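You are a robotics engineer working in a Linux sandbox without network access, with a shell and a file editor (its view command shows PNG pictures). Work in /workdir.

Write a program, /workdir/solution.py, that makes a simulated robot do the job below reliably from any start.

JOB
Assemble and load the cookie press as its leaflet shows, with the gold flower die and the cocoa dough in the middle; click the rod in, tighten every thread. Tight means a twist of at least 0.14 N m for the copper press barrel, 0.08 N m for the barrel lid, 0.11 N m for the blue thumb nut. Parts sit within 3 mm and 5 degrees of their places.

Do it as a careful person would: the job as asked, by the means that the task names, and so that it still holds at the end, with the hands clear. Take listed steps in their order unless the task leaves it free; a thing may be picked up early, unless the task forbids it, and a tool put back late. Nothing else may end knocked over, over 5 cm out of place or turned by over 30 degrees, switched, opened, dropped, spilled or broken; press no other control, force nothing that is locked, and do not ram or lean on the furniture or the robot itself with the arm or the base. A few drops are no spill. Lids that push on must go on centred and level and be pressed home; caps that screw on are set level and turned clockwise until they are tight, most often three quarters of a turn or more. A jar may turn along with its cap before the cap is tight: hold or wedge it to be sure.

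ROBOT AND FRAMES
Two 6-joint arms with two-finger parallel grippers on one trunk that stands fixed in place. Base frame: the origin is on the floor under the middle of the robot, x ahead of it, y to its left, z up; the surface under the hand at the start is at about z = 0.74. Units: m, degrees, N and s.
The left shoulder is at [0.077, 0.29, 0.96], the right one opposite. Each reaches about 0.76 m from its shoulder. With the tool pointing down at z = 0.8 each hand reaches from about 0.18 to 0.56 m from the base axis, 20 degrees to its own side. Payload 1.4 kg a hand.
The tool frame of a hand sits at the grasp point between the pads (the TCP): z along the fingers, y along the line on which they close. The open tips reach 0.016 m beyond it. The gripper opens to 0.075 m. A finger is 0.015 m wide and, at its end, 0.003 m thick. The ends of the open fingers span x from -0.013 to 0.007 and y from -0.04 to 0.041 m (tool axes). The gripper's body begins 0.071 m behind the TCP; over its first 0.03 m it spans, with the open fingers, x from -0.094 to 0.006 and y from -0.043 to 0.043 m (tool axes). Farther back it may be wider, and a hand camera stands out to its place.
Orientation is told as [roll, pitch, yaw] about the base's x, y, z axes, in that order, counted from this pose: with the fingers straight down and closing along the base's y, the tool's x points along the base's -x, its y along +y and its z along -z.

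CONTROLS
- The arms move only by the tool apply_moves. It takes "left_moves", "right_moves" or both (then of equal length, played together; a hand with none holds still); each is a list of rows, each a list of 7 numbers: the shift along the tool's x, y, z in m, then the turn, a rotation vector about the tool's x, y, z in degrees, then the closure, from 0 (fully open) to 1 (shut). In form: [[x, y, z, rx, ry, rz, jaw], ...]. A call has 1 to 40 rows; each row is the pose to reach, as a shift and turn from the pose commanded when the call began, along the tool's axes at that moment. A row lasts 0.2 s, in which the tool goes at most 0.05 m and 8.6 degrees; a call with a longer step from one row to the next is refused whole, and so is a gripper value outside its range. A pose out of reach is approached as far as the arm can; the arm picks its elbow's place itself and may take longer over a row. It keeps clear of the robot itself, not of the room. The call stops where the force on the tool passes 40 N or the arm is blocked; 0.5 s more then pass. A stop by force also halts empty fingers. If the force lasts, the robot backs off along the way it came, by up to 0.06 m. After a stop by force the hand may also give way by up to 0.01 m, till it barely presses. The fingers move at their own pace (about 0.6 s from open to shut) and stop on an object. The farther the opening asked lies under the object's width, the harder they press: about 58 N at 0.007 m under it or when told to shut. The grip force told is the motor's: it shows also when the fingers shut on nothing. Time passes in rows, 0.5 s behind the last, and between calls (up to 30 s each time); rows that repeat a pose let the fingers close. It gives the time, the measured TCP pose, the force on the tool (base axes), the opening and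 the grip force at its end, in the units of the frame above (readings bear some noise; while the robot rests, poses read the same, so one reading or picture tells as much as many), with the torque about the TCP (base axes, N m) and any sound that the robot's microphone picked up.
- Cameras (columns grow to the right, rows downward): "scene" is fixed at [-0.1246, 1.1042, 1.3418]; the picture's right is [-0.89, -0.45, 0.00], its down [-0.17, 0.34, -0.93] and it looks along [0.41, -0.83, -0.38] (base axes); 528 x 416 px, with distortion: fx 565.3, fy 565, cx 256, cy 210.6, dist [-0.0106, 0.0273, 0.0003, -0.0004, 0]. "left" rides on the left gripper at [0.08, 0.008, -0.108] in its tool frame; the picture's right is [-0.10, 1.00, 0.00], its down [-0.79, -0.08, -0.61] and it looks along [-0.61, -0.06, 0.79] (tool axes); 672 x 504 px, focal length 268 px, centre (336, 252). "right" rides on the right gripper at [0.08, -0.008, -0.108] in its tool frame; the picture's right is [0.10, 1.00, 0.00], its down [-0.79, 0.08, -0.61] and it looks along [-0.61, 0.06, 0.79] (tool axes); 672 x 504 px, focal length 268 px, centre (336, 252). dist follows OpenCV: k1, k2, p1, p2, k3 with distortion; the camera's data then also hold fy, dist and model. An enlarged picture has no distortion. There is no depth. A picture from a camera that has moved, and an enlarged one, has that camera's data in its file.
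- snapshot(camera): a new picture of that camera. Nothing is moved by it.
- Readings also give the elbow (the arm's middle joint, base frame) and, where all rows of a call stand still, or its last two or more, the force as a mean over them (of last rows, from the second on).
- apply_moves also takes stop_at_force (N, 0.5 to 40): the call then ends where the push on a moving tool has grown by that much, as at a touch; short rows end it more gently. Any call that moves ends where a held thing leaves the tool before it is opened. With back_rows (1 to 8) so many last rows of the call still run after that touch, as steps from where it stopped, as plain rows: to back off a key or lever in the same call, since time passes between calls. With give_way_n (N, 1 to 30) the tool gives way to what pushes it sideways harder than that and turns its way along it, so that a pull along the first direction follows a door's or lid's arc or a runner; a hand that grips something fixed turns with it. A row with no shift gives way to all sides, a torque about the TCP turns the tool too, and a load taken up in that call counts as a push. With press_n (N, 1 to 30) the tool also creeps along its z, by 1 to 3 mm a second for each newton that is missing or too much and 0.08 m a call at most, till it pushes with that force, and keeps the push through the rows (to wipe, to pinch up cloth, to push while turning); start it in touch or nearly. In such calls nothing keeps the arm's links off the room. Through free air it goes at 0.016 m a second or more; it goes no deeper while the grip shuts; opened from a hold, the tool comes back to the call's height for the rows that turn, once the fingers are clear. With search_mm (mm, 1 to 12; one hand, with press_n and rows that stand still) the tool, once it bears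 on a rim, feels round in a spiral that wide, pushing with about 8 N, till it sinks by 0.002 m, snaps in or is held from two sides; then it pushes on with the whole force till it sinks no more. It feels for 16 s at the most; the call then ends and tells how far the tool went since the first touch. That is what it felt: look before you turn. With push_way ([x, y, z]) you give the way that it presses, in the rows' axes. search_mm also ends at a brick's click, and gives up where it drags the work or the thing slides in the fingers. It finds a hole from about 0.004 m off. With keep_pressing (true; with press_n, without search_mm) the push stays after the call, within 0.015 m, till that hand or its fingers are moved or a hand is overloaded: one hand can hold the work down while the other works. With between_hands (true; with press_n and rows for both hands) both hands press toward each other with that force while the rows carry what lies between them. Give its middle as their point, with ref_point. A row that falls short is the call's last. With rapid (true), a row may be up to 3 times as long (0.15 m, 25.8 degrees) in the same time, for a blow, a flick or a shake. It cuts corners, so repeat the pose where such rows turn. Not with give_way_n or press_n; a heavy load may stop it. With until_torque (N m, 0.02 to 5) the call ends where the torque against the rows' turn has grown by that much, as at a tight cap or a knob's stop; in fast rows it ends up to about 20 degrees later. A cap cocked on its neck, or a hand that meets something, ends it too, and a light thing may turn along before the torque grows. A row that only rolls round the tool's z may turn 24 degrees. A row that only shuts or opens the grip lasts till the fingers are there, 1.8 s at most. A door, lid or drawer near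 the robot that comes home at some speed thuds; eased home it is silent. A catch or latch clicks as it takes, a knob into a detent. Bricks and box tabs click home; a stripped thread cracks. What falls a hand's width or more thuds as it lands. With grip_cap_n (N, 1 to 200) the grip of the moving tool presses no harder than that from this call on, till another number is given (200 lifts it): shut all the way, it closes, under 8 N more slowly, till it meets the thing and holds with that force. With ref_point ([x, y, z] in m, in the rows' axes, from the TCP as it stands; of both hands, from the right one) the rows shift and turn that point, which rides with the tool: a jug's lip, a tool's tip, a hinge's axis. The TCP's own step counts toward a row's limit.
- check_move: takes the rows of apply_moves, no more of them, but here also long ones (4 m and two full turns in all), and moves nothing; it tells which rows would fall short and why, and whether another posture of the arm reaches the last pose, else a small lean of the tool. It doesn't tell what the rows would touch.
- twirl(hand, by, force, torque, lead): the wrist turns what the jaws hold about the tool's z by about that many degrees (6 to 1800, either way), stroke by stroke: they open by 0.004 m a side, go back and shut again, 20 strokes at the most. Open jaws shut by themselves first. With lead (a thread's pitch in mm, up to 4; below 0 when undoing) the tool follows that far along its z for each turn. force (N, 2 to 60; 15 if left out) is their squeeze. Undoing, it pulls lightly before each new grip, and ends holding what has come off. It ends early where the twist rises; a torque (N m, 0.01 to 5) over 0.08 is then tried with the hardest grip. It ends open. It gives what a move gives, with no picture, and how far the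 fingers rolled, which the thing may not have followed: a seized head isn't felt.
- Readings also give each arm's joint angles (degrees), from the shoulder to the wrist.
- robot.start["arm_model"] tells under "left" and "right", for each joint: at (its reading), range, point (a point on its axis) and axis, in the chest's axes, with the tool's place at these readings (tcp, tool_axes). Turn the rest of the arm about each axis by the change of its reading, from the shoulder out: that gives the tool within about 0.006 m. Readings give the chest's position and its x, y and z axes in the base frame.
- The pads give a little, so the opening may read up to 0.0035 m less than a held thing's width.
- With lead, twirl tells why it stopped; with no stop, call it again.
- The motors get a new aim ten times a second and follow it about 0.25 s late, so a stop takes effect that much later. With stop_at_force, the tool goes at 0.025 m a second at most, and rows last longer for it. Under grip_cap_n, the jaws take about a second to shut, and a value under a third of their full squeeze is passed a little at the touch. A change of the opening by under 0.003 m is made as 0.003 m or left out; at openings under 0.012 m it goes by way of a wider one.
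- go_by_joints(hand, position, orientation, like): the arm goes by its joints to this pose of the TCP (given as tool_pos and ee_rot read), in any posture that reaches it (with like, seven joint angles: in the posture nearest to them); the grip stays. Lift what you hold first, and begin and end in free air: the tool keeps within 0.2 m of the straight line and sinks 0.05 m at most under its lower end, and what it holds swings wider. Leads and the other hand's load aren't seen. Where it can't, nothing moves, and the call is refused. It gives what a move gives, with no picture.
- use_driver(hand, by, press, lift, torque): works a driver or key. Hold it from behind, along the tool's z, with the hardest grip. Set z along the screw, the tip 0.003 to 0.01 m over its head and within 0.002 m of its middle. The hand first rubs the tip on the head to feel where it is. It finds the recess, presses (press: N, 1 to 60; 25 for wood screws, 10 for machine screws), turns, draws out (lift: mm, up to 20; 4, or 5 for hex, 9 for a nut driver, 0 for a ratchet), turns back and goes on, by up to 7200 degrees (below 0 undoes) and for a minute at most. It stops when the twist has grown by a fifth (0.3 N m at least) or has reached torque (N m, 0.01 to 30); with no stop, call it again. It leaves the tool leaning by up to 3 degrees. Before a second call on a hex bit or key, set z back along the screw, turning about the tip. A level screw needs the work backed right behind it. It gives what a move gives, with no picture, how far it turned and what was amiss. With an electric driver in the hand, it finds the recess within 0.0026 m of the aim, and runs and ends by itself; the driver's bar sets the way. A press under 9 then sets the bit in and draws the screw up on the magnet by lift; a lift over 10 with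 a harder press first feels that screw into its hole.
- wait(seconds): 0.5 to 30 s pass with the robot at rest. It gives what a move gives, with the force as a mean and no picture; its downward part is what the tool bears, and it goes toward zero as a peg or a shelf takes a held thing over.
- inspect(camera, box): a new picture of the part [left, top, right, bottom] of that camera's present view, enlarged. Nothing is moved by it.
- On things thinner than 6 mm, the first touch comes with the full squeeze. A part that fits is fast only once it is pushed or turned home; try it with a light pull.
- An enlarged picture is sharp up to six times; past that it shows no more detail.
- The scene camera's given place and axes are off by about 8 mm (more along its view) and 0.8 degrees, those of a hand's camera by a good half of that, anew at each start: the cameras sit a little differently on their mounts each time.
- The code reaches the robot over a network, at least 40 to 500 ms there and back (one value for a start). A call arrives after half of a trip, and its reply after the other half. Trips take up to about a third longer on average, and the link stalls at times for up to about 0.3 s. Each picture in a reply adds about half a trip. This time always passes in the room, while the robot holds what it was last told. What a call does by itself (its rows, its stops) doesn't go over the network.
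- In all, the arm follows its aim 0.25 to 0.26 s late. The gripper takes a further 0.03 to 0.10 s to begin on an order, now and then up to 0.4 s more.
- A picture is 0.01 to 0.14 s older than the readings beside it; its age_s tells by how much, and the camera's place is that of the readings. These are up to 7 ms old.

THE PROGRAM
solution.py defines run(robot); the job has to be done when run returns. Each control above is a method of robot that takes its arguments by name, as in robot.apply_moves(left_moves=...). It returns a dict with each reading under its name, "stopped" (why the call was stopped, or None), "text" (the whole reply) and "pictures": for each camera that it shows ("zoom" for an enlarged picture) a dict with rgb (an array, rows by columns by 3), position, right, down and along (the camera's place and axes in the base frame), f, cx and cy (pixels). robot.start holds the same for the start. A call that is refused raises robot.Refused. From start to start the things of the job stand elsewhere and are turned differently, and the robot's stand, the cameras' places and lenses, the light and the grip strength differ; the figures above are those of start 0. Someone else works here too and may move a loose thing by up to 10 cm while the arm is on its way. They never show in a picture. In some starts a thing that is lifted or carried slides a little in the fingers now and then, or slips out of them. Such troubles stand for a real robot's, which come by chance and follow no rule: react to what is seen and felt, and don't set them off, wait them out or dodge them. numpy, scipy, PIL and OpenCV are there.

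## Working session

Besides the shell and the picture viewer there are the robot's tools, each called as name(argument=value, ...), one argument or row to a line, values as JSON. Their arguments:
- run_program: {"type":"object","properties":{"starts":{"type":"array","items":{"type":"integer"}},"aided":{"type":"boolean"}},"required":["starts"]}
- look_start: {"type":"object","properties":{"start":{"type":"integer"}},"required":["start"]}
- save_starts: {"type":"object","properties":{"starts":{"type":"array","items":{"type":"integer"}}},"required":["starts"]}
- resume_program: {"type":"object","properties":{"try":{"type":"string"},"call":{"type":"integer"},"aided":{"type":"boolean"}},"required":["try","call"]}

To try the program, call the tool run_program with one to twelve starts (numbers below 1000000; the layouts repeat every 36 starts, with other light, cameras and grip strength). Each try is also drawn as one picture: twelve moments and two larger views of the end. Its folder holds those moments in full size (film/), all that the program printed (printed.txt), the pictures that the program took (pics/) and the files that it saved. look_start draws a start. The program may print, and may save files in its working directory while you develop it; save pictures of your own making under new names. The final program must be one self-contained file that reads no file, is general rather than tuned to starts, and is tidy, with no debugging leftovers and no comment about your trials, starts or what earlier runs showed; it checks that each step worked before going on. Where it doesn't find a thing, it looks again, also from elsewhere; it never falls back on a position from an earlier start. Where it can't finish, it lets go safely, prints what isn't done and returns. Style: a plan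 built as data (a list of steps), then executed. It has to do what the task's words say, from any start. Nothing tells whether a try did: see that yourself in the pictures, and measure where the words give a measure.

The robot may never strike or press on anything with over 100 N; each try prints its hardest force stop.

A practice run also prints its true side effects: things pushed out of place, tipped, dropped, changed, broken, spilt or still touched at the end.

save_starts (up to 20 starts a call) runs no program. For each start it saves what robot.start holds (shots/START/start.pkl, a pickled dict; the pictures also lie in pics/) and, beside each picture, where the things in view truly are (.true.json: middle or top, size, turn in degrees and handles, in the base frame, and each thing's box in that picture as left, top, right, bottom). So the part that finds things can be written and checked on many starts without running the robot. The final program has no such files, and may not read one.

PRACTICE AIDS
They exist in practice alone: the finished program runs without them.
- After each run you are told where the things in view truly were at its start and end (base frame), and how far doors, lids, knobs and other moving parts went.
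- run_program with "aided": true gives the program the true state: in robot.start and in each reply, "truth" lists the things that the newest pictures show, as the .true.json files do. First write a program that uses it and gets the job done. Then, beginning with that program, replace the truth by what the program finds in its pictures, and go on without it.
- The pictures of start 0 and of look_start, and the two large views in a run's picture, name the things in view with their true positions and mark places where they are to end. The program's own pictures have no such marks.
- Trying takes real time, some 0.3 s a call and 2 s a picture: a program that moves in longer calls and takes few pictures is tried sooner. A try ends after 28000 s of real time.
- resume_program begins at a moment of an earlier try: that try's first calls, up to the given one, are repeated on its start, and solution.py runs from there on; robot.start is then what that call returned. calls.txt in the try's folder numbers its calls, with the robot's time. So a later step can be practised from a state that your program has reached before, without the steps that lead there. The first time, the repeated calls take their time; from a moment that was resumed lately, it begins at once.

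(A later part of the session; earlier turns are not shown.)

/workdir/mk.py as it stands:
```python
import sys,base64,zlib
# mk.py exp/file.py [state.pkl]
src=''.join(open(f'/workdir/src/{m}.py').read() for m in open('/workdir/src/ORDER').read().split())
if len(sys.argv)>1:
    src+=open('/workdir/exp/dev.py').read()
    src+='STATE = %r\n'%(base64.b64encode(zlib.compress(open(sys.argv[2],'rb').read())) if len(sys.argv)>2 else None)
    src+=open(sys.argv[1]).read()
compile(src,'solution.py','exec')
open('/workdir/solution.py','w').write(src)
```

```bash
cd /workdir; grep -v "find \|twist nut asked 1" runs/121_start154/trace.txt | cut -c1-140
```

```text
[752] == step 16 screw nut
[753]    TRUE before hold rel -1 rod -57.0 z 0.906 t 0 handle 122.0 z 0.938 t 0 nut -85.0 z 0.958 t 0
[756]   lead 20.6 yaw -60.6 j6 -36.8 F [ 0.5 -0.6  1.3] tq 0.01
[760]   lead 11.8 yaw -60.3 j6 -37.2 F [ 0.06  0.02 -0.06] tq 0.00
[762]   lead -0.4 yaw -48.1 j6 -25.8 F [-1.1  1.1 -0.6] tq -0.02
[763]    TRUE pushed rel +7 rod -55.0 z 0.907 t 1 handle 132.0 z 0.938 t 1 nut -82.0 z 0.958 t 1
[764]   lead 14.3 yaw -47.8 j6 -25.8 F [-1.1  1.1 -0.6] tq -0.02
[766]   lead 4.1 yaw -37.6 j6 -13.9 F [-1.1  0.7 -1.6] tq 0.00
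[768]   lead 0.2 yaw -33.7 j6 -10.0 F [-2.3  0.1 -0.9] tq -0.03
[769]    TRUE pushed rel +7 rod -38.0 z 0.907 t 2 handle 149.0 z 0.938 t 2 nut -66.0 z 0.958 t 2
[770]   lead -6.3 yaw -33.7 j6 -10.0 F [-2.3  0.1 -0.9] tq -0.03
[772]   lead -6.0 yaw -34.0 j6 -16.0 F [ 0.3 -0.2  0.6] tq 0.02
[774]   lead -0.6 yaw -39.4 j6 -21.5 F [ 0.   0.3 -0.3] tq 0.02
[775]    TRUE pushed rel +2 rod -39.0 z 0.907 t 1 handle 143.0 z 0.938 t 1 nut -66.0 z 0.958 t 1
[779]    TRUE centred rel +2 rod -39.0 z 0.906 t 0 handle 143.0 z 0.938 t 0 nut -66.0 z 0.958 t 0
[792]   level nut 213.7 tilt 2.1
[794]    TRUE held rel +2 rod -39.0 z 0.906 t 1 handle 143.0 z 0.938 t 1 nut -66.0 z 0.958 t 1
[799]    TRUE gripped rel +2 rod -39.0 z 0.906 t 1 handle 143.0 z 0.938 t 1 nut -66.0 z 0.958 t 1
[927]   twist nut asked 95 screwed 2119 result None tq [ 0.06 -0.05  0.02] F [ 0.9 -0.6  1.5] w 24.9
[934]    TRUE gripped rel +2 rod -51.0 z 0.906 t 0 handle 131.0 z 0.938 t 0 nut -24.0 z 0.952 t 0
[936]    TRUE tq 0.06 rel +2 rod -51.0 z 0.906 t 0 handle 131.0 z 0.937 t 0 nut -28.0 z 0.952 t 0
[937]   lead 10.8 yaw -50.8 j6 71.3 F [-3.   0.8  0.1] tq 0.06
[939]    TRUE tq 0.01 rel +2 rod -51.0 z 0.906 t 1 handle 131.0 z 0.937 t 1 nut -33.0 z 0.952 t 1
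[940]   lead 11.4 yaw -51.4 j6 66.3 F [-3.8 -0.2 -0.3] tq 0.01
[940] !! screw nut: the rod slips in the fingers
[946]    TRUE before hold rel +2 rod -51.0 z 0.906 t 0 handle 131.0 z 0.938 t 0 nut -33.0 z 0.952 t 0
[951]   lead 11.4 yaw -51.4 j6 -28.2 F [ 0.5 -0.1  1.5] tq 0.03
[956]   lead 2.7 yaw -51.2 j6 -28.1 F [ 0.53 -0.12 -0.28] tq 0.01
[958]   lead 1.1 yaw -49.6 j6 -25.5 F [-0.5  0.2  0.6] tq -0.04
[960]   lead 0.0 yaw -48.5 j6 -24.5 F [ 0.7 -0.9  0.7] tq -0.03
[961]    TRUE pushed rel +5 rod -51.0 z 0.906 t 0 handle 134.0 z 0.938 t 0 nut -33.0 z 0.952 t 0
[962]   lead 15.0 yaw -48.5 j6 -24.5 F [ 0.7 -0.9  0.7] tq -0.03
[964]   lead 2.8 yaw -36.3 j6 -12.5 F [0.9 0.1 0.8] tq -0.04
[966]   lead -0.5 yaw -33.0 j6 -9.8 F [ 0.6 -0.2  1.2] tq -0.03
[967]    TRUE pushed rel +7 rod -38.0 z 0.906 t 0 handle 149.0 z 0.938 t 0 nut -20.0 z 0.952 t 0
[968]   lead -6.7 yaw -33.3 j6 -9.8 F [ 0.6 -0.2  1.2] tq -0.03
[970]   lead -6.9 yaw -33.1 j6 -16.0 F [ 0.4 -0.1  0.4] tq 0.00
[972]   lead -0.3 yaw -39.7 j6 -22.9 F [1.  0.1 0.6] tq 0.02
[973]    TRUE pushed rel +1 rod -38.0 z 0.906 t 0 handle 143.0 z 0.938 t 0 nut -20.0 z 0.952 t 0
[977]    TRUE centred rel +1 rod -38.0 z 0.906 t 0 handle 143.0 z 0.938 t 0 nut -20.0 z 0.952 t 0
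[989]   level nut 207.9 tilt 1.8
[991]    TRUE held rel +1 rod -38.0 z 0.906 t 0 handle 143.0 z 0.938 t 0 nut -20.0 z 0.952 t 0
[998]    TRUE gripped rel +1 rod -38.0 z 0.906 t 0 handle 143.0 z 0.938 t 0 nut -20.0 z 0.952 t 0
[1000]    TRUE tq 0.05 rel +1 rod -38.0 z 0.906 t 1 handle 143.0 z 0.937 t 1 nut -25.0 z 0.952 t 1
[1001]   lead -0.5 yaw -39.5 j6 71.0 F [-1.   1.7 -0.2] tq 0.05
[1003]    TRUE tq 0.07 rel +1 rod -38.0 z 0.906 t 0 handle 143.0 z 0.937 t 0 nut -30.0 z 0.952 t 1
[1004]   lead -0.1 yaw -39.9 j6 66.0 F [-1.5  1.   0.3] tq 0.07
[1006]    TRUE tq 0.06 rel +1 rod -38.0 z 0.906 t 0 handle 143.0 z 0.937 t 0 nut -35.0 z 0.952 t 0
[1007]   lead 0.1 yaw -40.1 j6 61.2 F [-1.9  0.8 -0.2] tq 0.06
[1009]    TRUE tq 0.07 rel +1 rod -38.0 z 0.906 t 0 handle 143.0 z 0.937 t 0 nut -40.0 z 0.952 t 0
[1010]   lead 0.1 yaw -40.1 j6 56.5 F [0.  0.2 1. ] tq 0.07
[1012]    TRUE tq 0.09 rel +1 rod -38.0 z 0.906 t 0 handle 143.0 z 0.937 t 0 nut -45.0 z 0.952 t 0
[1013]   lead 0.4 yaw -40.4 j6 52.0 F [-3.3  0.8  0.2] tq 0.09
[1015]    TRUE tq 0.15 rel +1 rod -38.0 z 0.906 t 0 handle 143.0 z 0.937 t 0 nut -49.0 z 0.952 t 0
[1016]   lead 0.6 yaw -40.6 j6 47.9 F [-1.8  0.5  0.3] tq 0.15
[1018]    TRUE tq 0.21 rel +0 rod -40.0 z 0.906 t 0 handle 140.0 z 0.937 t 0 nut -53.0 z 0.952 t 0
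[1020]    TRUE tq 0.19 rel +0 rod -45.0 z 0.906 t 0 handle 135.0 z 0.937 t 0 nut -59.0 z 0.952 t 0
[1022]    TRUE tq 0.23 rel +0 rod -49.0 z 0.906 t 0 handle 131.0 z 0.937 t 0 nut -64.0 z 0.952 t 0
[1024]    TRUE tq 0.23 rel +0 rod -52.0 z 0.906 t 0 handle 128.0 z 0.937 t 0 nut -68.0 z 0.952 t 0
[1026]    TRUE tq 0.15 rel +0 rod -53.0 z 0.906 t 0 handle 127.0 z 0.937 t 0 nut -69.0 z 0.952 t 0
[1028]    TRUE tq 0.22 rel +0 rod -55.0 z 0.906 t 0 handle 125.0 z 0.937 t 0 nut -72.0 z 0.952 t 0
[1030]    TRUE tq 0.21 rel +0 rod -60.0 z 0.906 t 0 handle 120.0 z 0.937 t 0 nut -77.0 z 0.952 t 0
[1032]    TRUE tq 0.17 rel +0 rod -66.0 z 0.906 t 0 handle 114.0 z 0.937 t 0 nut -83.0 z 0.952 t 0
[1032]   twist nut asked 70 screwed 2188 result None tq [-0.01  0.    0.17] F [1.5 0.8 1.8] w 24.4
[1039]    TRUE gripped rel +0 rod -66.0 z 0.906 t 0 handle 114.0 z 0.938 t 0 nut -83.0 z 0.952 t 0
[1041]    TRUE tq 0.22 rel +0 rod -67.0 z 0.906 t 0 handle 113.0 z 0.938 t 0 nut -87.0 z 0.952 t 0
[1043]    TRUE tq 0.25 rel +0 rod -67.0 z 0.906 t 0 handle 113.0 z 0.937 t 0 nut -89.0 z 0.952 t 0
[1045]    TRUE tq 0.20 rel +0 rod -67.0 z 0.906 t 0 handle 113.0 z 0.937 t 0 nut -89.0 z 0.952 t 0
[1047]    TRUE tq 0.26 rel +1 rod -68.0 z 0.906 t 0 handle 113.0 z 0.937 t 0 nut -92.0 z 0.952 t 0
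[1050]    TRUE tq 0.05 rel +1 rod -68.0 z 0.906 t 0 handle 113.0 z 0.938 t 0 nut -92.0 z 0.952 t 0
[1050]   twist nut asked 70 screwed 2206 result 0.255 tq [ 0.   -0.04  0.05] F [1.6 0.6 0.2] w 24.4
[1053]    TRUE tight rel +1 rod -68.0 z 0.906 t 0 handle 113.0 z 0.938 t 0 nut -92.0 z 0.952 t 0
[1059]   level nut 206.7 tilt 2.1
[1059] == state 17 t 1631 real 1035 s
[1059] == step 17 leave press
[1062] == state 18 t 1649 real 1044 s
[1062] !! done t 1649 real 1044
[1063]    TRUE end rel +0 rod -58.0 z 0.906 t 0 handle 122.0 z 0.937 t 0 nut -83.0 z 0.952 t 0
```

```bash
cd /workdir && python3 mk.py && awk 'length>120' src/*.py; python3 unused.py; cp -r src src_122; cp solution.py cand_122.py; wc -l solution.py; grep -n "open(\|pickle\|truth" solution.py
```

```text
unused: ['run', 'survey', 'insert', 'click', 'screw']
blue {'light'}
wooden {'light'}
outline {'eye'}
hides {'eye'}
no doc: ['outline', 'hides', 'errors']
long: [('locate', 37), ('follow', 31), ('calibrate', 37), ('take_stock', 31), ('choose_site', 36), ('line_up', 34)]
2680 solution.py
```

run_program(
  starts=[160,161,162,163,164,165,166,167,168,169,170,171],
)

```text
start 160: the program ran to its end; ended at 1155 s after 858 calls; force stops 0; side effects: none; picture: runs/122_start160/film.png
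truly, at the start (base frame, m): cookie press foot middle [0.458, 0.165, 0.756], turned 153.0 degrees; flower die middle [0.41, 0.447, 0.763], turned -63.0 degrees; honey dough round middle [0.436, -0.001, 0.759], turned -90.0 degrees; cocoa dough round middle [0.374, 0.035, 0.759], turned -90.0 degrees; honey dough round middle [0.374, -0.036, 0.759], turned -90.0 degrees; press piston middle [0.512, 0.287, 0.753], turned 166.0 degrees; press handle middle [0.586, 0.252, 0.746], turned 81.0 degrees; copper press barrel middle [0.59, 0.408, 0.765], turned 82.0 degrees; piston rod middle [0.6, 0.114, 0.795], turned -105.0 degrees; barrel lid middle [0.356, 0.28, 0.751], turned -51.0 degrees; blue thumb nut middle [0.264, 0.102, 0.748], turned 83.0 degrees; dough plate middle [0.395, -0.001, 0.746], turned -90.0 degrees; star die middle [0.339, 0.41, 0.763], turned -63.0 degrees; die holder middle [0.41, 0.447, 0.75], turned -63.0 degrees; ribbon die middle [0.481, 0.484, 0.763], turned -63.0 degrees; sugar bee middle [0.545, 0.61, 0.764], turned 0.0 degrees
truly, at the end (base frame, m): cookie press foot middle [0.363, 0.182, 0.756], turned 157.0 degrees; flower die middle [0.362, 0.182, 0.76], turned -122.0 degrees; honey dough round middle [0.363, 0.182, 0.833], turned -82.0 degrees; press piston middle [0.364, 0.182, 0.861], turned 129.0 degrees; press handle middle [0.364, 0.182, 0.937], turned 139.0 degrees; copper press barrel middle [0.363, 0.182, 0.82], turned -105.0 degrees; piston rod middle [0.364, 0.182, 0.906], turned -130.0 degrees; barrel lid middle [0.363, 0.182, 0.876], turned -68.0 degrees; blue thumb nut middle [0.364, 0.182, 0.952], turned 107.0 degrees; star die middle [0.339, 0.41, 0.763], turned -63.0 degrees; die holder middle [0.41, 0.447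, 0.75], turned -63.0 degrees
The cookie press is assembled and loaded.

start 161: the program ran to its end; ended at 843 s after 622 calls; force stops 0; side effects: cp dough1 broken; picture: runs/122_start161/film.png
truly, at the start (base frame, m): cookie press foot middle [0.551, 0.098, 0.756], turned -156.0 degrees; flower die middle [0.486, 0.311, 0.763], turned -90.0 degrees; honey dough round middle [0.407, -0.033, 0.759], turned -76.0 degrees; cocoa dough round middle [0.339, -0.014, 0.759], turned -76.0 degrees; honey dough round middle [0.356, -0.083, 0.759], turned -76.0 degrees; press piston middle [0.391, 0.21, 0.753], turned -166.0 degrees; press handle middle [0.713, -0.127, 0.746], turned -27.0 degrees; copper press barrel middle [0.511, 0.203, 0.765], turned 173.0 degrees; piston rod middle [0.528, -0.031, 0.795], turned -83.0 degrees; barrel lid middle [0.286, 0.227, 0.751], turned -55.0 degrees; blue thumb nut middle [0.421, 0.103, 0.748], turned -71.0 degrees; dough plate middle [0.367, -0.043, 0.746], turned -76.0 degrees; star die middle [0.406, 0.311, 0.763], turned -90.0 degrees; rod holder middle [0.528, -0.031, 0.756], turned -83.0 degrees; die holder middle [0.486, 0.311, 0.75], turned -90.0 degrees; sugar bee middle [0.545, 0.51, 0.764], turned 0.0 degrees
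truly, at the end (base frame, m): cookie press foot middle [0.358, 0.141, 0.756], turned 83.0 degrees; flower die middle [0.357, 0.142, 0.76], turned -138.0 degrees; press piston middle [0.358, 0.142, 0.836], turned 152.0 degrees; press handle middle [0.713, -0.127, 0.746], turned -27.0 degrees; copper press barrel middle [0.358, 0.141, 0.82], turned 53.0 degrees; piston rod middle [0.355, 0.144, 0.882], turned -87.0 degrees; barrel lid middle [0.286, 0.227, 0.751], turned -55.0 degrees; blue thumb nut middle [0.421, 0.103, 0.748], turned -71.0 degrees; star die middle [0.406, 0.311, 0.763], turned -90.0 degrees; die holder middle [0.486, 0.311, 0.75], turned -90.0 degrees; ribbon die middle [0.566, 0.31, 0.763], turned -90.0 degrees; pick holder middle [0.545, 0.645, 0.752], turned -90.0 degrees; honey-topped comb cake middle [0.63, 0.586, 0.756], turned -90.0 degrees; dough plate middle [0.367, -0.043, 0.746], turned -76.0 degrees
insert die: the foot is not under the hand
screw barrel: the barrel is not between the fingers
Stopped: something has broken. Not done: insert lid, screw lid, inspect rod, insert handle, insert nut, screw nut, leave press

start 162: the program ran to its end; ended at 1549 s after 1196 calls; force stops 0; side effects: none; picture: runs/122_start162/film.png
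truly, at the start (base frame, m): cookie press foot middle [0.551, 0.032, 0.756], turned -36.0 degrees; flower die middle [0.583, 0.241, 0.763], turned -86.0 degrees; honey dough round middle [0.498, -0.142, 0.759], turned -99.0 degrees; cocoa dough round middle [0.443, -0.097, 0.759], turned -99.0 degrees; honey dough round middle [0.431, -0.167, 0.759], turned -99.0 degrees; press piston middle [0.557, 0.132, 0.753], turned 30.0 degrees; press handle middle [0.66, 0.121, 0.746], turned 78.0 degrees; copper press barrel middle [0.532, 0.356, 0.765], turned 45.0 degrees; piston rod middle [0.642, -0.075, 0.795], turned -107.0 degrees; barrel lid middle [0.441, 0.045, 0.751], turned 27.0 degrees; blue thumb nut middle [0.396, 0.186, 0.748], turned -114.0 degrees; dough plate middle [0.457, -0.135, 0.746], turned -99.0 degrees; sugar bee middle [0.595, 0.46, 0.764], turned 0.0 degrees; star die middle [0.503, 0.236, 0.763], turned -86.0 degrees; sugar flower middle [0.595, 0.505, 0.762], turned 0.0 degrees; rod holder middle [0.642, -0.075, 0.756], turned -107.0 degrees
truly, at the end (base frame, m): cookie press foot middle [0.358, 0.252, 0.756], turned 100.0 degrees; flower die middle [0.358, 0.252, 0.76], turned -78.0 degrees; honey dough round middle [0.357, 0.252, 0.833], turned -31.0 degrees; cocoa dough round middle [0.358, 0.25, 0.804], turned -80.0 degrees; honey dough round middle [0.357, 0.252, 0.775], turned -39.0 degrees; press piston middle [0.358, 0.252, 0.861], turned 108.0 degrees; press handle middle [0.359, 0.252, 0.937], turned 170.0 degrees; copper press barrel middle [0.358, 0.252, 0.82], turned 84.0 degrees; barrel lid middle [0.358, 0.252, 0.876], turned 56.0 degrees; blue thumb nut middle [0.359, 0.252, 0.952], turned -154.0 degrees; star die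 middle [0.503, 0.236, 0.763], turned -86.0 degrees; sugar bee middle [0.595, 0.46, 0.764], turned 0.0 degrees; sugar flower middle [0.595, 0.505, 0.762], turned 0.0 degrees; dough plate middle [0.457, -0.135, 0.746], turned -99.0 degrees; sugar bee middle [0.595, 0.55, 0.764], turned 0.0 degrees; die holder middle [0.583, 0.241, 0.75], turned -86.0 degrees
insert die: the die is not between the fingers
insert die: the die is not where it was
insert die: the die is not where it was
insert die: the die lies another way than was thought
The cookie press is assembled and loaded.

start 163: the program ran to its end; ended at 1409 s after 977 calls; force stops 0; side effects: none; picture: runs/122_start163/film.png
truly, at the start (base frame, m): cookie press foot middle [0.431, 0.009, 0.756], turned -109.0 degrees; flower die middle [0.483, 0.315, 0.763], turned -58.0 degrees; honey dough round middle [0.45, -0.161, 0.759], turned -91.0 degrees; cocoa dough round middle [0.389, -0.124, 0.759], turned -91.0 degrees; honey dough round middle [0.388, -0.195, 0.759], turned -91.0 degrees; press piston middle [0.467, 0.16, 0.753], turned 33.0 degrees; press handle middle [0.566, -0.165, 0.746], turned -132.0 degrees; copper press barrel middle [0.571, 0.168, 0.765], turned 1.0 degrees; piston rod middle [0.556, -0.065, 0.795], turned -95.0 degrees; barrel lid middle [0.336, 0.146, 0.751], turned 14.0 degrees; blue thumb nut middle [0.52, 0.042, 0.748], turned 105.0 degrees; dough plate middle [0.409, -0.16, 0.746], turned -91.0 degrees; star die middle [0.415, 0.273, 0.763], turned -58.0 degrees; rod holder middle [0.556, -0.065, 0.756], turned -95.0 degrees; die holder middle [0.483, 0.315, 0.75], turned -58.0 degrees; sugar bee middle [0.545, 0.46, 0.764], turned 0.0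 degrees
truly, at the end (base frame, m): cookie press foot middle [0.334, 0.33, 0.756], turned -83.0 degrees; flower die middle [0.333, 0.33, 0.76], turned -34.0 degrees; honey dough round middle [0.333, 0.329, 0.775], turned -3.0 degrees; press piston middle [0.334, 0.33, 0.861], turned 15.0 degrees; press handle middle [0.335, 0.33, 0.937], turned -1.0 degrees; copper press barrel middle [0.334, 0.33, 0.82], turned -70.0 degrees; piston rod middle [0.334, 0.33, 0.906], turned -91.0 degrees; barrel lid middle [0.334, 0.33, 0.876], turned 40.0 degrees; blue thumb nut middle [0.334, 0.33, 0.952], turned 103.0 degrees; star die middle [0.415, 0.273, 0.763], turned -58.0 degrees; die holder middle [0.483, 0.315, 0.75], turned -58.0 degrees; sugar bee middle [0.545, 0.46, 0.764], turned 0.0 degrees; dough plate middle [0.409, -0.16, 0.746], turned -91.0 degrees; sugar flower middle [0.545, 0.505, 0.762], turned 0.0 degrees; ribbon die middle [0.551, 0.357, 0.763], turned -58.0 degrees; sugar bee middle [0.545, 0.55, 0.764], turned 0.0 degrees
The cookie press is assembled and loaded.

start 164: the program ran to its end; ended at 1482 s after 924 calls; force stops 0; side effects: none; picture: runs/122_start164/film.png
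truly, at the start (base frame, m): cookie press foot middle [0.44, 0.095, 0.756], turned 28.0 degrees; flower die middle [0.385, 0.322, 0.763], turned -90.0 degrees; honey dough round middle [0.379, -0.07, 0.759], turned -93.0 degrees; cocoa dough round middle [0.319, -0.032, 0.759], turned -93.0 degrees; honey dough round middle [0.316, -0.103, 0.759], turned -93.0 degrees; press piston middle [0.471, 0.43, 0.753], turned -32.0 degrees; press handle middle [0.564, -0.12, 0.746], turned 167.0 degrees; copper press barrel middle [0.527, 0.232, 0.765], turned -39.0 degrees; piston rod middle [0.504, -0.047, 0.795], turned -95.0 degrees; barrel lid middle [0.291, 0.118, 0.751], turned 64.0 degrees; blue thumb nut middle [0.211, 0.031, 0.748], turned 178.0 degrees; dough plate middle [0.338, -0.068, 0.746], turned -93.0 degrees; star die middle [0.305, 0.322, 0.763], turned -90.0 degrees; rod holder middle [0.504, -0.047, 0.756], turned -95.0 degrees; die holder middle [0.385, 0.322, 0.75], turned -90.0 degrees; ribbon die middle [0.465, 0.322, 0.763], turned -90.0 degrees
truly, at the end (base frame, m): cookie press foot middle [0.355, 0.214, 0.756], turned 43.0 degrees; flower die middle [0.356, 0.214, 0.76], turned -109.0 degrees; press piston middle [0.356, 0.214, 0.861], turned -81.0 degrees; press handle middle [0.356, 0.214, 0.937], turned -13.0 degrees; copper press barrel middle [0.355, 0.214, 0.82], turned -88.0 degrees; piston rod middle [0.356, 0.214, 0.906], turned -100.0 degrees; barrel lid middle [0.355, 0.214, 0.876], turned 91.0 degrees; blue thumb nut middle [0.356, 0.213, 0.952], turned 103.0 degrees; star die middle [0.305, 0.322, 0.763], turned -90.0 degrees; die holder middle [0.385, 0.322, 0.75], turned -90.0 degrees; ribbon die middle [0.465, 0.322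, 0.763], turned -90.0 degrees; pick holder middle [0.495, 0.645, 0.752], turned -90.0 degrees; honey-topped comb cake middle [0.58, 0.586, 0.756], turned -90.0 degrees; sugar bee middle [0.495, 0.69, 0.764], turned 0.0 degrees; dough plate middle [0.338, -0.068, 0.746], turned -93.0 degrees
insert barrel: the left arm was stopped: stopped in row 7 (left hand): the held thing left the tool; the commanded pose is now the measured one
insert barrel: the left arm was stopped: stopped in row 7 (left hand): the held thing left the tool; the commanded pose is now the measured one
The cookie press is assembled and loaded.

start 165: the program ran to its end; ended at 1365 s after 955 calls; force stops 0; side effects: none; picture: runs/122_start165/film.png
truly, at the start (base frame, m): cookie press foot middle [0.55, 0.07, 0.756], turned 37.0 degrees; flower die middle [0.433, 0.308, 0.763], turned -96.0 degrees; honey dough round middle [0.492, -0.13, 0.759], turned -83.0 degrees; cocoa dough round middle [0.427, -0.102, 0.759], turned -83.0 degrees; honey dough round middle [0.435, -0.172, 0.759], turned -83.0 degrees; press piston middle [0.33, 0.002, 0.753], turned -58.0 degrees; press handle middle [0.603, -0.076, 0.746], turned 91.0 degrees; copper press barrel middle [0.44, 0.189, 0.765], turned 6.0 degrees; piston rod middle [0.662, 0.032, 0.795], turned -52.0 degrees; barrel lid middle [0.361, 0.102, 0.751], turned 17.0 degrees; blue thumb nut middle [0.384, 0.21, 0.748], turned 108.0 degrees; dough plate middle [0.451, -0.135, 0.746], turned -83.0 degrees; star die middle [0.353, 0.316, 0.763], turned -96.0 degrees; die holder middle [0.433, 0.308, 0.75], turned -96.0 degrees; ribbon die middle [0.512, 0.299, 0.763], turned -96.0 degrees
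truly, at the end (base frame, m): cookie press foot middle [0.341, 0.207, 0.756], turned 48.0 degrees; flower die middle [0.341, 0.207, 0.76], turned -126.0 degrees; honey dough round middle [0.339, 0.207, 0.833], turned -12.0 degrees; press piston middle [0.341, 0.207, 0.861], turned -39.0 degrees; press handle middle [0.341, 0.207, 0.937], turned -55.0 degrees; copper press barrel middle [0.341, 0.207, 0.82], turned 133.0 degrees; piston rod middle [0.341, 0.207, 0.906], turned -57.0 degrees; barrel lid middle [0.341, 0.207, 0.876], turned 29.0 degrees; blue thumb nut middle [0.341, 0.207, 0.952], turned -143.0 degrees; star die middle [0.353, 0.316, 0.763], turned -96.0 degrees; die holder middle [0.433, 0.308, 0.75], turned -96.0 degrees; ribbon die middle [0.512, 0.299, 0.763], turned -96.0 degrees; sugar bee middle [0.595, 0.46, 0.764], turned 0.0 degrees; dough plate middle [0.451, -0.135, 0.746], turned -83.0 degrees; sugar flower middle [0.595, 0.505, 0.762], turned 0.0 degrees; sugar bee middle [0.595, 0.55, 0.764], turned 0.0 degrees
The cookie press is assembled and loaded.

start 166: the program ran to its end; ended at 1217 s after 893 calls; force stops 0; side effects: none; picture: runs/122_start166/film.png
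truly, at the start (base frame, m): cookie press foot middle [0.412, 0.191, 0.756], turned 123.0 degrees; flower die middle [0.415, 0.342, 0.763], turned -80.0 degrees; honey dough round middle [0.357, -0.09, 0.759], turned -82.0 degrees; cocoa dough round middle [0.291, -0.064, 0.759], turned -82.0 degrees; honey dough round middle [0.301, -0.134, 0.759], turned -82.0 degrees; press piston middle [0.255, 0.247, 0.753], turned -75.0 degrees; press handle middle [0.542, -0.102, 0.746], turned -1.0 degrees; copper press barrel middle [0.541, 0.183, 0.765], turned 103.0 degrees; piston rod middle [0.402, 0.06, 0.795], turned -77.0 degrees; barrel lid middle [0.26, 0.155, 0.751], turned -44.0 degrees; blue thumb nut middle [0.291, 0.059, 0.748], turned -21.0 degrees; rod holder middle [0.402, 0.06, 0.756], turned -77.0 degrees; dough plate middle [0.316, -0.096, 0.746], turned -82.0 degrees; star die middle [0.336, 0.329, 0.763], turned -80.0 degrees; die holder middle [0.415, 0.342, 0.75], turned -80.0 degrees; ribbon die middle [0.493, 0.356, 0.763], turned -80.0 degrees
truly, at the end (base frame, m): cookie press foot middle [0.395, 0.25, 0.756], turned 92.0 degrees; flower die middle [0.395, 0.25, 0.76], turned -104.0 degrees; cocoa dough round middle [0.394, 0.251, 0.804], turned -41.0 degrees; press piston middle [0.396, 0.249, 0.861], turned -27.0 degrees; press handle middle [0.396, 0.25, 0.937], turned 107.0 degrees; copper press barrel middle [0.395, 0.25, 0.82], turned 84.0 degrees; piston rod middle [0.396, 0.249, 0.906], turned -74.0 degrees; barrel lid middle [0.395, 0.25, 0.876], turned -32.0 degrees; blue thumb nut middle [0.396, 0.249, 0.952], turned -1.0 degrees; star die middle [0.336, 0.329, 0.763], turned -80.0 degrees; die holder middle [0.415, 0.342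, 0.75], turned -80.0 degrees; ribbon die middle [0.493, 0.356, 0.763], turned -80.0 degrees; sugar bee middle [0.495, 0.51, 0.764], turned 0.0 degrees; sugar flower middle [0.495, 0.555, 0.762], turned 0.0 degrees; pick holder middle [0.495, 0.645, 0.752], turned -90.0 degrees; dough plate middle [0.316, -0.096, 0.746], turned -82.0 degrees
The cookie press is assembled and loaded.

start 167: the program ran to its end; ended at 673 s after 451 calls; force stops 0; side effects: cp dough1 broken; picture: runs/122_start167/film.png
truly, at the start (base frame, m): cookie press foot middle [0.339, 0.262, 0.756], turned -32.0 degrees; flower die middle [0.479, 0.458, 0.763], turned -83.0 degrees; honey dough round middle [0.401, -0.001, 0.759], turned -88.0 degrees; cocoa dough round middle [0.338, 0.033, 0.759], turned -88.0 degrees; honey dough round middle [0.34, -0.038, 0.759], turned -88.0 degrees; press piston middle [0.496, 0.192, 0.753], turned 78.0 degrees; press handle middle [0.626, -0.014, 0.746], turned 79.0 degrees; copper press barrel middle [0.488, 0.304, 0.765], turned -115.0 degrees; piston rod middle [0.5, 0.052, 0.795], turned -87.0 degrees; barrel lid middle [0.62, 0.102, 0.751], turned 164.0 degrees; blue thumb nut middle [0.4, 0.151, 0.748], turned -159.0 degrees; star die middle [0.399, 0.448, 0.763], turned -83.0 degrees; dough plate middle [0.36, -0.002, 0.746], turned -88.0 degrees; rod holder middle [0.5, 0.052, 0.756], turned -87.0 degrees; die holder middle [0.479, 0.458, 0.75], turned -83.0 degrees; ribbon die middle [0.558, 0.469, 0.763], turned -83.0 degrees
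truly, at the end (base frame, m): cookie press foot middle [0.356, 0.297, 0.756], turned -13.0 degrees; flower die middle [0.357, 0.296, 0.76], turned -112.0 degrees; cocoa dough round middle [0.357, 0.297, 0.804], turned -18.0 degrees; press piston middle [0.356, 0.297, 0.837], turned 107.0 degrees; press handle middle [0.626, -0.014, 0.746], turned 79.0 degrees; copper press barrel middle [0.356, 0.297, 0.82], turned -30.0 degrees; piston rod middle [0.351, 0.295, 0.882], turned -140.0 degrees; barrel lid middle [0.62, 0.102, 0.751], turned 164.0 degrees; blue thumb nut middle [0.4, 0.151, 0.748], turned -159.0 degrees; star die middle [0.399, 0.448, 0.763], turned -83.0 degrees; die holder middle [0.479, 0.458, 0.75], turned -83.0 degrees; ribbon die middle [0.558, 0.469, 0.763], turned -83.0 degrees; sugar bee middle [0.545, 0.61, 0.764], turned 0.0 degrees; sugar flower middle [0.545, 0.655, 0.762], turned 0.0 degrees; sugar bee middle [0.545, 0.7, 0.764], turned 0.0 degrees
Stopped: something has broken. Not done: insert lid, screw lid, inspect rod, insert handle, insert nut, screw nut, leave press

start 168: the program ran to its end; ended at 1307 s after 952 calls; force stops 0; side effects: none; picture: runs/122_start168/film.png
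truly, at the start (base frame, m): cookie press foot middle [0.508, 0.255, 0.756], turned -81.0 degrees; flower die middle [0.525, 0.364, 0.763], turned -88.0 degrees; honey dough round middle [0.46, 0.034, 0.759], turned -87.0 degrees; cocoa dough round middle [0.397, 0.066, 0.759], turned -87.0 degrees; honey dough round middle [0.401, -0.005, 0.759], turned -87.0 degrees; press piston middle [0.611, 0.2, 0.753], turned 162.0 degrees; press handle middle [0.622, 0.039, 0.746], turned 0.0 degrees; copper press barrel middle [0.437, 0.498, 0.765], turned 132.0 degrees; piston rod middle [0.553, 0.102, 0.795], turned -95.0 degrees; barrel lid middle [0.313, 0.233, 0.751], turned -53.0 degrees; blue thumb nut middle [0.277, 0.046, 0.748], turned 170.0 degrees; dough plate middle [0.419, 0.031, 0.746], turned -87.0 degrees; star die middle [0.445, 0.361, 0.763], turned -88.0 degrees; die holder middle [0.525, 0.364, 0.75], turned -88.0 degrees; rod holder middle [0.553, 0.102, 0.756], turned -95.0 degrees; ribbon die middle [0.605, 0.367, 0.763], turned -88.0 degrees
truly, at the end (base frame, m): cookie press foot middle [0.35, 0.326, 0.756], turned -85.0 degrees; flower die middle [0.35, 0.326, 0.76], turned -123.0 degrees; honey dough round middle [0.35, 0.325, 0.833], turned -67.0 degrees; press piston middle [0.351, 0.326, 0.861], turned 147.0 degrees; press handle middle [0.352, 0.326, 0.937], turned -19.0 degrees; copper press barrel middle [0.35, 0.326, 0.82], turned -69.0 degrees; piston rod middle [0.351, 0.326, 0.906], turned -109.0 degrees; barrel lid middle [0.35, 0.326, 0.876], turned -42.0 degrees; blue thumb nut middle [0.351, 0.326, 0.952], turned 166.0 degrees; star die middle [0.445, 0.361, 0.763], turned -88.0 degrees; die holder middle [0.525, 0.364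, 0.75], turned -88.0 degrees; ribbon die middle [0.605, 0.367, 0.763], turned -88.0 degrees; sugar bee middle [0.545, 0.61, 0.764], turned 0.0 degrees; sugar flower middle [0.545, 0.655, 0.762], turned 0.0 degrees; sugar bee middle [0.545, 0.7, 0.764], turned 0.0 degrees
insert nut: the nut is not where it was
The cookie press is assembled and loaded.

start 169: the program ran to its end; ended at 1304 s after 873 calls; force stops 0; side effects: none; picture: runs/122_start169/film.png
truly, at the start (base frame, m): cookie press foot middle [0.475, 0.072, 0.756], turned 74.0 degrees; flower die middle [0.517, 0.366, 0.763], turned -79.0 degrees; honey dough round middle [0.449, -0.101, 0.759], turned -90.0 degrees; cocoa dough round middle [0.387, -0.065, 0.759], turned -90.0 degrees; honey dough round middle [0.387, -0.136, 0.759], turned -90.0 degrees; press piston middle [0.352, 0.105, 0.753], turned 165.0 degrees; press handle middle [0.589, -0.092, 0.746], turned 63.0 degrees; copper press barrel middle [0.594, 0.232, 0.765], turned 62.0 degrees; piston rod middle [0.593, 0.027, 0.795], turned -90.0 degrees; barrel lid middle [0.365, 0.216, 0.751], turned -15.0 degrees; blue thumb nut middle [0.466, 0.192, 0.748], turned 44.0 degrees; dough plate middle [0.408, -0.101, 0.746], turned -90.0 degrees; star die middle [0.438, 0.351, 0.763], turned -79.0 degrees; die holder middle [0.517, 0.366, 0.75], turned -79.0 degrees; rod holder middle [0.593, 0.027, 0.756], turned -90.0 degrees; ribbon die middle [0.596, 0.38, 0.763], turned -79.0 degrees
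truly, at the end (base frame, m): cookie press foot middle [0.367, 0.25, 0.756], turned 135.0 degrees; flower die middle [0.368, 0.25, 0.76], turned -145.0 degrees; honey dough round middle [0.368, 0.249, 0.775], turned -54.0 degrees; press piston middle [0.368, 0.251, 0.861], turned 163.0 degrees; press handle middle [0.368, 0.251, 0.937], turned -11.0 degrees; copper press barrel middle [0.367, 0.25, 0.82], turned -86.0 degrees; piston rod middle [0.368, 0.251, 0.906], turned -99.0 degrees; barrel lid middle [0.367, 0.25, 0.876], turned -20.0 degrees; blue thumb nut middle [0.368, 0.251, 0.952], turned 11.0 degrees; star die middle [0.438, 0.351, 0.763], turned -79.0 degrees; die holder middle [0.517, 0.366, 0.75], turned -79.0 degrees; ribbon die middle [0.596, 0.38, 0.763], turned -79.0 degrees; dough plate middle [0.408, -0.101, 0.746], turned -90.0 degrees; pick holder middle [0.595, 0.645, 0.752], turned -90.0 degrees
The cookie press is assembled and loaded.

start 170: the program ran to its end; ended at 1413 s after 1003 calls; force stops 0; side effects: none; picture: runs/122_start170/film.png
truly, at the start (base frame, m): cookie press foot middle [0.419, 0.126, 0.756], turned -82.0 degrees; flower die middle [0.478, 0.41, 0.763], turned -65.0 degrees; honey dough round middle [0.497, -0.029, 0.759], turned -77.0 degrees; cocoa dough round middle [0.429, -0.008, 0.759], turned -77.0 degrees; honey dough round middle [0.445, -0.077, 0.759], turned -77.0 degrees; press piston middle [0.531, 0.196, 0.753], turned 117.0 degrees; press handle middle [0.626, -0.083, 0.746], turned -138.0 degrees; copper press barrel middle [0.633, 0.155, 0.765], turned 155.0 degrees; piston rod middle [0.617, 0.051, 0.795], turned -55.0 degrees; barrel lid middle [0.643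, 0.266, 0.751], turned 49.0 degrees; blue thumb nut middle [0.453, 0.211, 0.748], turned -5.0 degrees; star die middle [0.406, 0.376, 0.763], turned -65.0 degrees; dough plate middle [0.457, -0.038, 0.746], turned -77.0 degrees; die holder middle [0.478, 0.41, 0.75], turned -65.0 degrees; ribbon die middle [0.551, 0.443, 0.763], turned -65.0 degrees; rod holder middle [0.617, 0.051, 0.756], turned -55.0 degrees
truly, at the end (base frame, m): cookie press foot middle [0.362, 0.263, 0.756], turned -84.0 degrees; flower die middle [0.362, 0.263, 0.76], turned -106.0 degrees; honey dough round middle [0.363, 0.262, 0.833], turned -50.0 degrees; honey dough round middle [0.363, 0.263, 0.775], turned -48.0 degrees; press piston middle [0.363, 0.262, 0.861], turned 97.0 degrees; press handle middle [0.363, 0.262, 0.937], turned 126.0 degrees; copper press barrel middle [0.362, 0.263, 0.82], turned -108.0 degrees; piston rod middle [0.363, 0.262, 0.906], turned -60.0 degrees; barrel lid middle [0.362, 0.263, 0.876], turned 32.0 degrees; blue thumb nut middle [0.363, 0.262, 0.952], turned -49.0 degrees; star die middle [0.406, 0.376, 0.763], turned -65.0 degrees; die holder middle [0.478, 0.41, 0.75], turned -65.0 degrees; ribbon die middle [0.551, 0.443, 0.763], turned -65.0 degrees; sugar flower middle [0.595, 0.605, 0.762], turned 0.0 degrees; sugar bee middle [0.595, 0.65, 0.764], turned 0.0 degrees
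insert honey: the honey is not in the fingers
The cookie press is assembled and loaded.

start 171: the program ran to its end; ended at 1587 s after 1004 calls; force stops 0; side effects: none; picture: runs/122_start171/film.png
truly, at the start (base frame, m): cookie press foot middle [0.406, 0.139, 0.756], turned 40.0 degrees; flower die middle [0.337, 0.358, 0.763], turned -92.0 degrees; honey dough round middle [0.36, -0.06, 0.759], turned -92.0 degrees; cocoa dough round middle [0.299, -0.023, 0.759], turned -92.0 degrees; honey dough round middle [0.297, -0.094, 0.759], turned -92.0 degrees; press piston middle [0.377, 0.235, 0.753], turned -92.0 degrees; press handle middle [0.56, 0.003, 0.746], turned 64.0 degrees; copper press barrel middle [0.528, 0.118, 0.765], turned -46.0 degrees; piston rod middle [0.47, -0.011, 0.795], turned -76.0 degrees; barrel lid middle [0.259, 0.077, 0.751], turned -179.0 degrees; blue thumb nut middle [0.306, 0.148, 0.748], turned 112.0 degrees; dough plate middle [0.319, -0.059, 0.746], turned -92.0 degrees; rod holder middle [0.47, -0.011, 0.756], turned -76.0 degrees; star die middle [0.257, 0.36, 0.763], turned -92.0 degrees; die holder middle [0.337, 0.358, 0.75], turned -92.0 degrees; ribbon die middle [0.417, 0.356, 0.763], turned -92.0 degrees
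truly, at the end (base frame, m): cookie press foot middle [0.358, 0.265, 0.756], turned -1.0 degrees; flower die middle [0.358, 0.265, 0.76], turned -15.0 degrees; honey dough round middle [0.358, 0.266, 0.775], turned -45.0 degrees; cocoa dough round middle [0.358, 0.266, 0.804], turned -2.0 degrees; honey dough round middle [0.357, 0.265, 0.833], turned -18.0 degrees; press piston middle [0.358, 0.264, 0.861], turned -96.0 degrees; press handle middle [0.358, 0.264, 0.937], turned 101.0 degrees; copper press barrel middle [0.358, 0.265, 0.82], turned -96.0 degrees; piston rod middle [0.358, 0.264, 0.906], turned -170.0 degrees; barrel lid middle [0.358, 0.265, 0.876], turned -121.0 degrees; blue thumb nut middle [0.358, 0.264, 0.952], turned 123.0 degrees; star die middle [0.256, 0.362, 0.763], turned -92.0 degrees; die holder middle [0.336, 0.359, 0.75], turned -92.0 degrees; ribbon die middle [0.416, 0.357, 0.763], turned -92.0 degrees; pick holder middle [0.495, 0.645, 0.752], turned -90.0 degrees; honey-topped comb cake middle [0.58, 0.586, 0.756], turned -90.0 degrees
insert die: the left arm was stopped: stopped in row 5 (left hand): the held thing left the tool; the commanded pose is now the measured one
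insert die: the die is not where a hand can get at it
insert die: the die is not where a hand can get at it
insert barrel: the barrel is not where it was
insert cocoa: the left arm was stopped: stopped in row 6 (left hand): the held thing left the tool; the commanded pose is now the measured one
insert cocoa: the cocoa is not where it was
insert cocoa: the cocoa lies another way than was thought
The cookie press is assembled and loaded.
```

```bash
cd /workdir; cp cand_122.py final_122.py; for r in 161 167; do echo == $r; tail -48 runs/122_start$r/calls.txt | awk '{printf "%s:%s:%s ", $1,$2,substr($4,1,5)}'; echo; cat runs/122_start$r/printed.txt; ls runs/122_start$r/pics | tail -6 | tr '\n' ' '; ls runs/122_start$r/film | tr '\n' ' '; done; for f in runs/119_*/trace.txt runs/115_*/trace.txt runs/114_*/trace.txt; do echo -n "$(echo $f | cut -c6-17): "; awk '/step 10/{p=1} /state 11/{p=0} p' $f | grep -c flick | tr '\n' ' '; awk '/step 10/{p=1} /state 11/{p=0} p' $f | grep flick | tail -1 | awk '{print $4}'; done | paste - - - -
```

```text
== 161
575:776.0:apply 576:776.8:apply 577:777.7:apply 578:778.9:apply 579:781.2:apply 580:781.4:inspe 581:785.7:apply 582:785.8:inspe 583:786.1:inspe 584:786.4:inspe 585:788.4:apply 586:789.6:apply 587:789.7:inspe 588:791.0:apply 589:792.2:apply 590:793.4:apply 591:794.4:apply 592:795.7:apply 593:796.7:apply 594:797.7:apply 595:798.7:apply 596:799.5:apply 597:800.8:apply 598:803.2:apply 599:803.3:inspe 600:803.6:inspe 601:806.8:apply 602:806.9:inspe 603:807.2:inspe 604:808.4:apply 605:809.3:apply 606:811.1:apply 607:812.9:apply 608:814.8:apply 609:816.7:apply 610:818.5:apply 611:820.4:apply 612:822.2:apply 613:824.0:apply 614:825.9:apply 615:827.7:apply 616:829.5:apply 617:831.3:apply 618:833.2:apply 619:835.0:apply 620:836.9:apply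 621:838.7:apply 622:842.6:apply 
insert die: the foot is not under the hand
screw barrel: the barrel is not between the fingers
Stopped: something has broken. Not done: insert lid, screw lid, inspect rod, insert handle, insert nut, screw nut, leave press
645_zoom.json 645_zoom.png 647_zoom.json 647_zoom.png 648_zoom.json 648_zoom.png 00_0s.png 01_31s.png 02_74s.png 03_103s.png 04_163s.png 05_206s.png 06_273s.png 07_338s.png 08_433s.png 09_540s.png 10_704s.png 11_843s.png == 167
404:605.4:apply 405:605.6:inspe 406:606.0:inspe 407:606.4:inspe 408:608.5:apply 409:610.0:apply 410:610.1:inspe 411:611.3:apply 412:611.5:inspe 413:612.9:apply 414:614.2:apply 415:615.5:apply 416:616.7:apply 417:617.8:apply 418:618.9:apply 419:620.0:apply 420:621.2:apply 421:622.1:apply 422:623.4:apply 423:626.0:apply 424:626.2:inspe 425:626.7:inspe 426:629.4:apply 427:629.6:inspe 428:630.0:inspe 429:631.1:apply 430:632.0:apply 431:633.9:apply 432:635.8:apply 433:637.8:apply 434:639.7:apply 435:641.6:apply 436:643.6:apply 437:645.5:apply 438:647.4:apply 439:649.3:apply 440:651.2:apply 441:653.2:apply 442:655.1:apply 443:657.0:apply 444:658.9:apply 445:660.9:apply 446:662.8:apply 447:664.7:apply 448:666.7:apply 449:668.6:apply 450:670.6:apply 451:672.9:apply 
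Stopped: something has broken. Not done: insert lid, screw lid, inspect rod, insert handle, insert nut, screw nut, leave press
465_zoom.json 465_zoom.png 467_zoom.json 467_zoom.png 468_zoom.json 468_zoom.png 00_0s.png 01_30s.png 02_66s.png 03_97s.png 04_157s.png 05_198s.png 06_241s.png 07_302s.png 08_376s.png 09_466s.png 10_574s.png 11_673s.png 119_start106: 14 -22.1	119_start139: 19 -24.8	119_start140: 15 -21.9	119_start143: 15 -21.6
119_start145: 11 -21.8	119_start148: 23 -26.3	119_start150: 18 -23.5	119_start154: 15 -19.4
119_start156: 17 -23.1	119_start157: 18 -23.9	119_start158: 17 -23.8	119_start159: 22 -25.2
115_start135: 17 -22.8	115_start136: 17 -22.4	115_start137: 15 -20.0	115_start138: 16 -22.3
115_start139: 20 -23.5	115_start140: 18 -23.2	115_start141: 20 -25.4	115_start142: 16 -22.0
115_start143: 16 -21.2	115_start144: 14 -23.9	115_start145: 15 -21.7	115_start146: 16 -22.3
114_start106: 15 -21.6	114_start116: 19 -23.4	114_start123: 17 -23.9	114_start126: 11 -20.3
114_start127: 14 -21.7	114_start128: 13 -21.8	114_start129: 16 -21.4	114_start130: 18 -22.5
114_start131: 14 -20.7	114_start132: 16 -23.0	114_start133: 18 -23.2	114_start134: 19 -23.8
```

```bash
cd /workdir && cat k3.sh; ls exp | tr '\n' ' '; cat exp/k3.py 2>/dev/null | head -60; cat exp/r9.py; printf 'def run(robot):\n    dev_run(robot, last=11)\n' > exp/to11.py; python3 mk.py exp/to11.py
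```

```text
#!/bin/bash
# k3.sh RUN BOTTOM STEP UPS ROWS SLEEP
(echo "BOTTOM, STEP, UPS, ROWS, SLEEP = $2, $3, $4, $5, $6"; cat exp/k3.tmpl) > exp/k3.py; python3 mk.py exp/k3.py runs/$1/state_10.pkl
c1.py c2.py c3.py c4.py c5.py c6.py clib.py common.py d1.py dev.py e2.py e3.py e4.py e5.py e90.py e91.py e92.py full.py full2.py g1.py h1.py h2.py j1.py k1.py k2.py k3.py k3.tmpl k4.py k5.tmpl m1.py m10.py m11.py m12.py m13.py m14.py m15.py m16.py m17.py m18.py m19.py m2.py m20.py m21.py m22.py m23.py m24.py m25.py m26.py m27.py m28.py m3.py m4.py m5.py m6.py m7.py m8.py m9.py p1.py p2.py r120.py r130.py r140.py r141.py r3.py r80.py r88.py r89.py r9.py s1.py BOTTOM, STEP, UPS, ROWS, SLEEP = -39, 0, 140, 4, 0.06
class Done(Exception): pass
def ready(robot):
    robot = begin(robot)
    job = load_state()
    def stop(self, *a): raise Done
    keep, Arm.flick = Arm.flick, stop
    try: job.click('rod')
    except Done: pass
    Arm.flick = keep
    return job, job.worker
def palm(arm, q=None):
    return (apply(arm.chain.forward(arm.q if q is None else q), PALM_POINT)[2] - TABLE - 0.215) * 1000
def run(robot):
    job, arm = ready(robot)
    time.sleep(SLEEP)
    T = arm.chain.forward(arm.aim)
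    zero = palm(arm, arm.aim + arm.offsets)
    _print('rest offset %.1f' % (palm(arm) - zero), end=' ')
    at = lambda z: shifted(T, (z - zero) / 1000 * UP)
    def go(zs, **o):
        q, room = arm.chain.solve(np.array([at(z) for z in zs]))
        if room.min() < 0: _print('room', room.min(), end=' ')
        arm.send(q, **o)
    go(np.linspace(zero, BOTTOM + UPS, 6)[1:])
    for k in range(50):
        bottom = BOTTOM - STEP * k
        go(list(np.linspace(bottom + UPS, bottom, ROWS + 1)[1:]) + [bottom + UPS - STEP], rapid=True)
        if 'snap' in arm.heard or arm.stopped or 'crash' in arm.heard: break
    _print('taps', k + 1, 'bottom', bottom, arm.heard, arm.stopped, 'dt %.2f' % LOG.t)
def run(robot):
    dev_run(robot, first=10, last=12)
```

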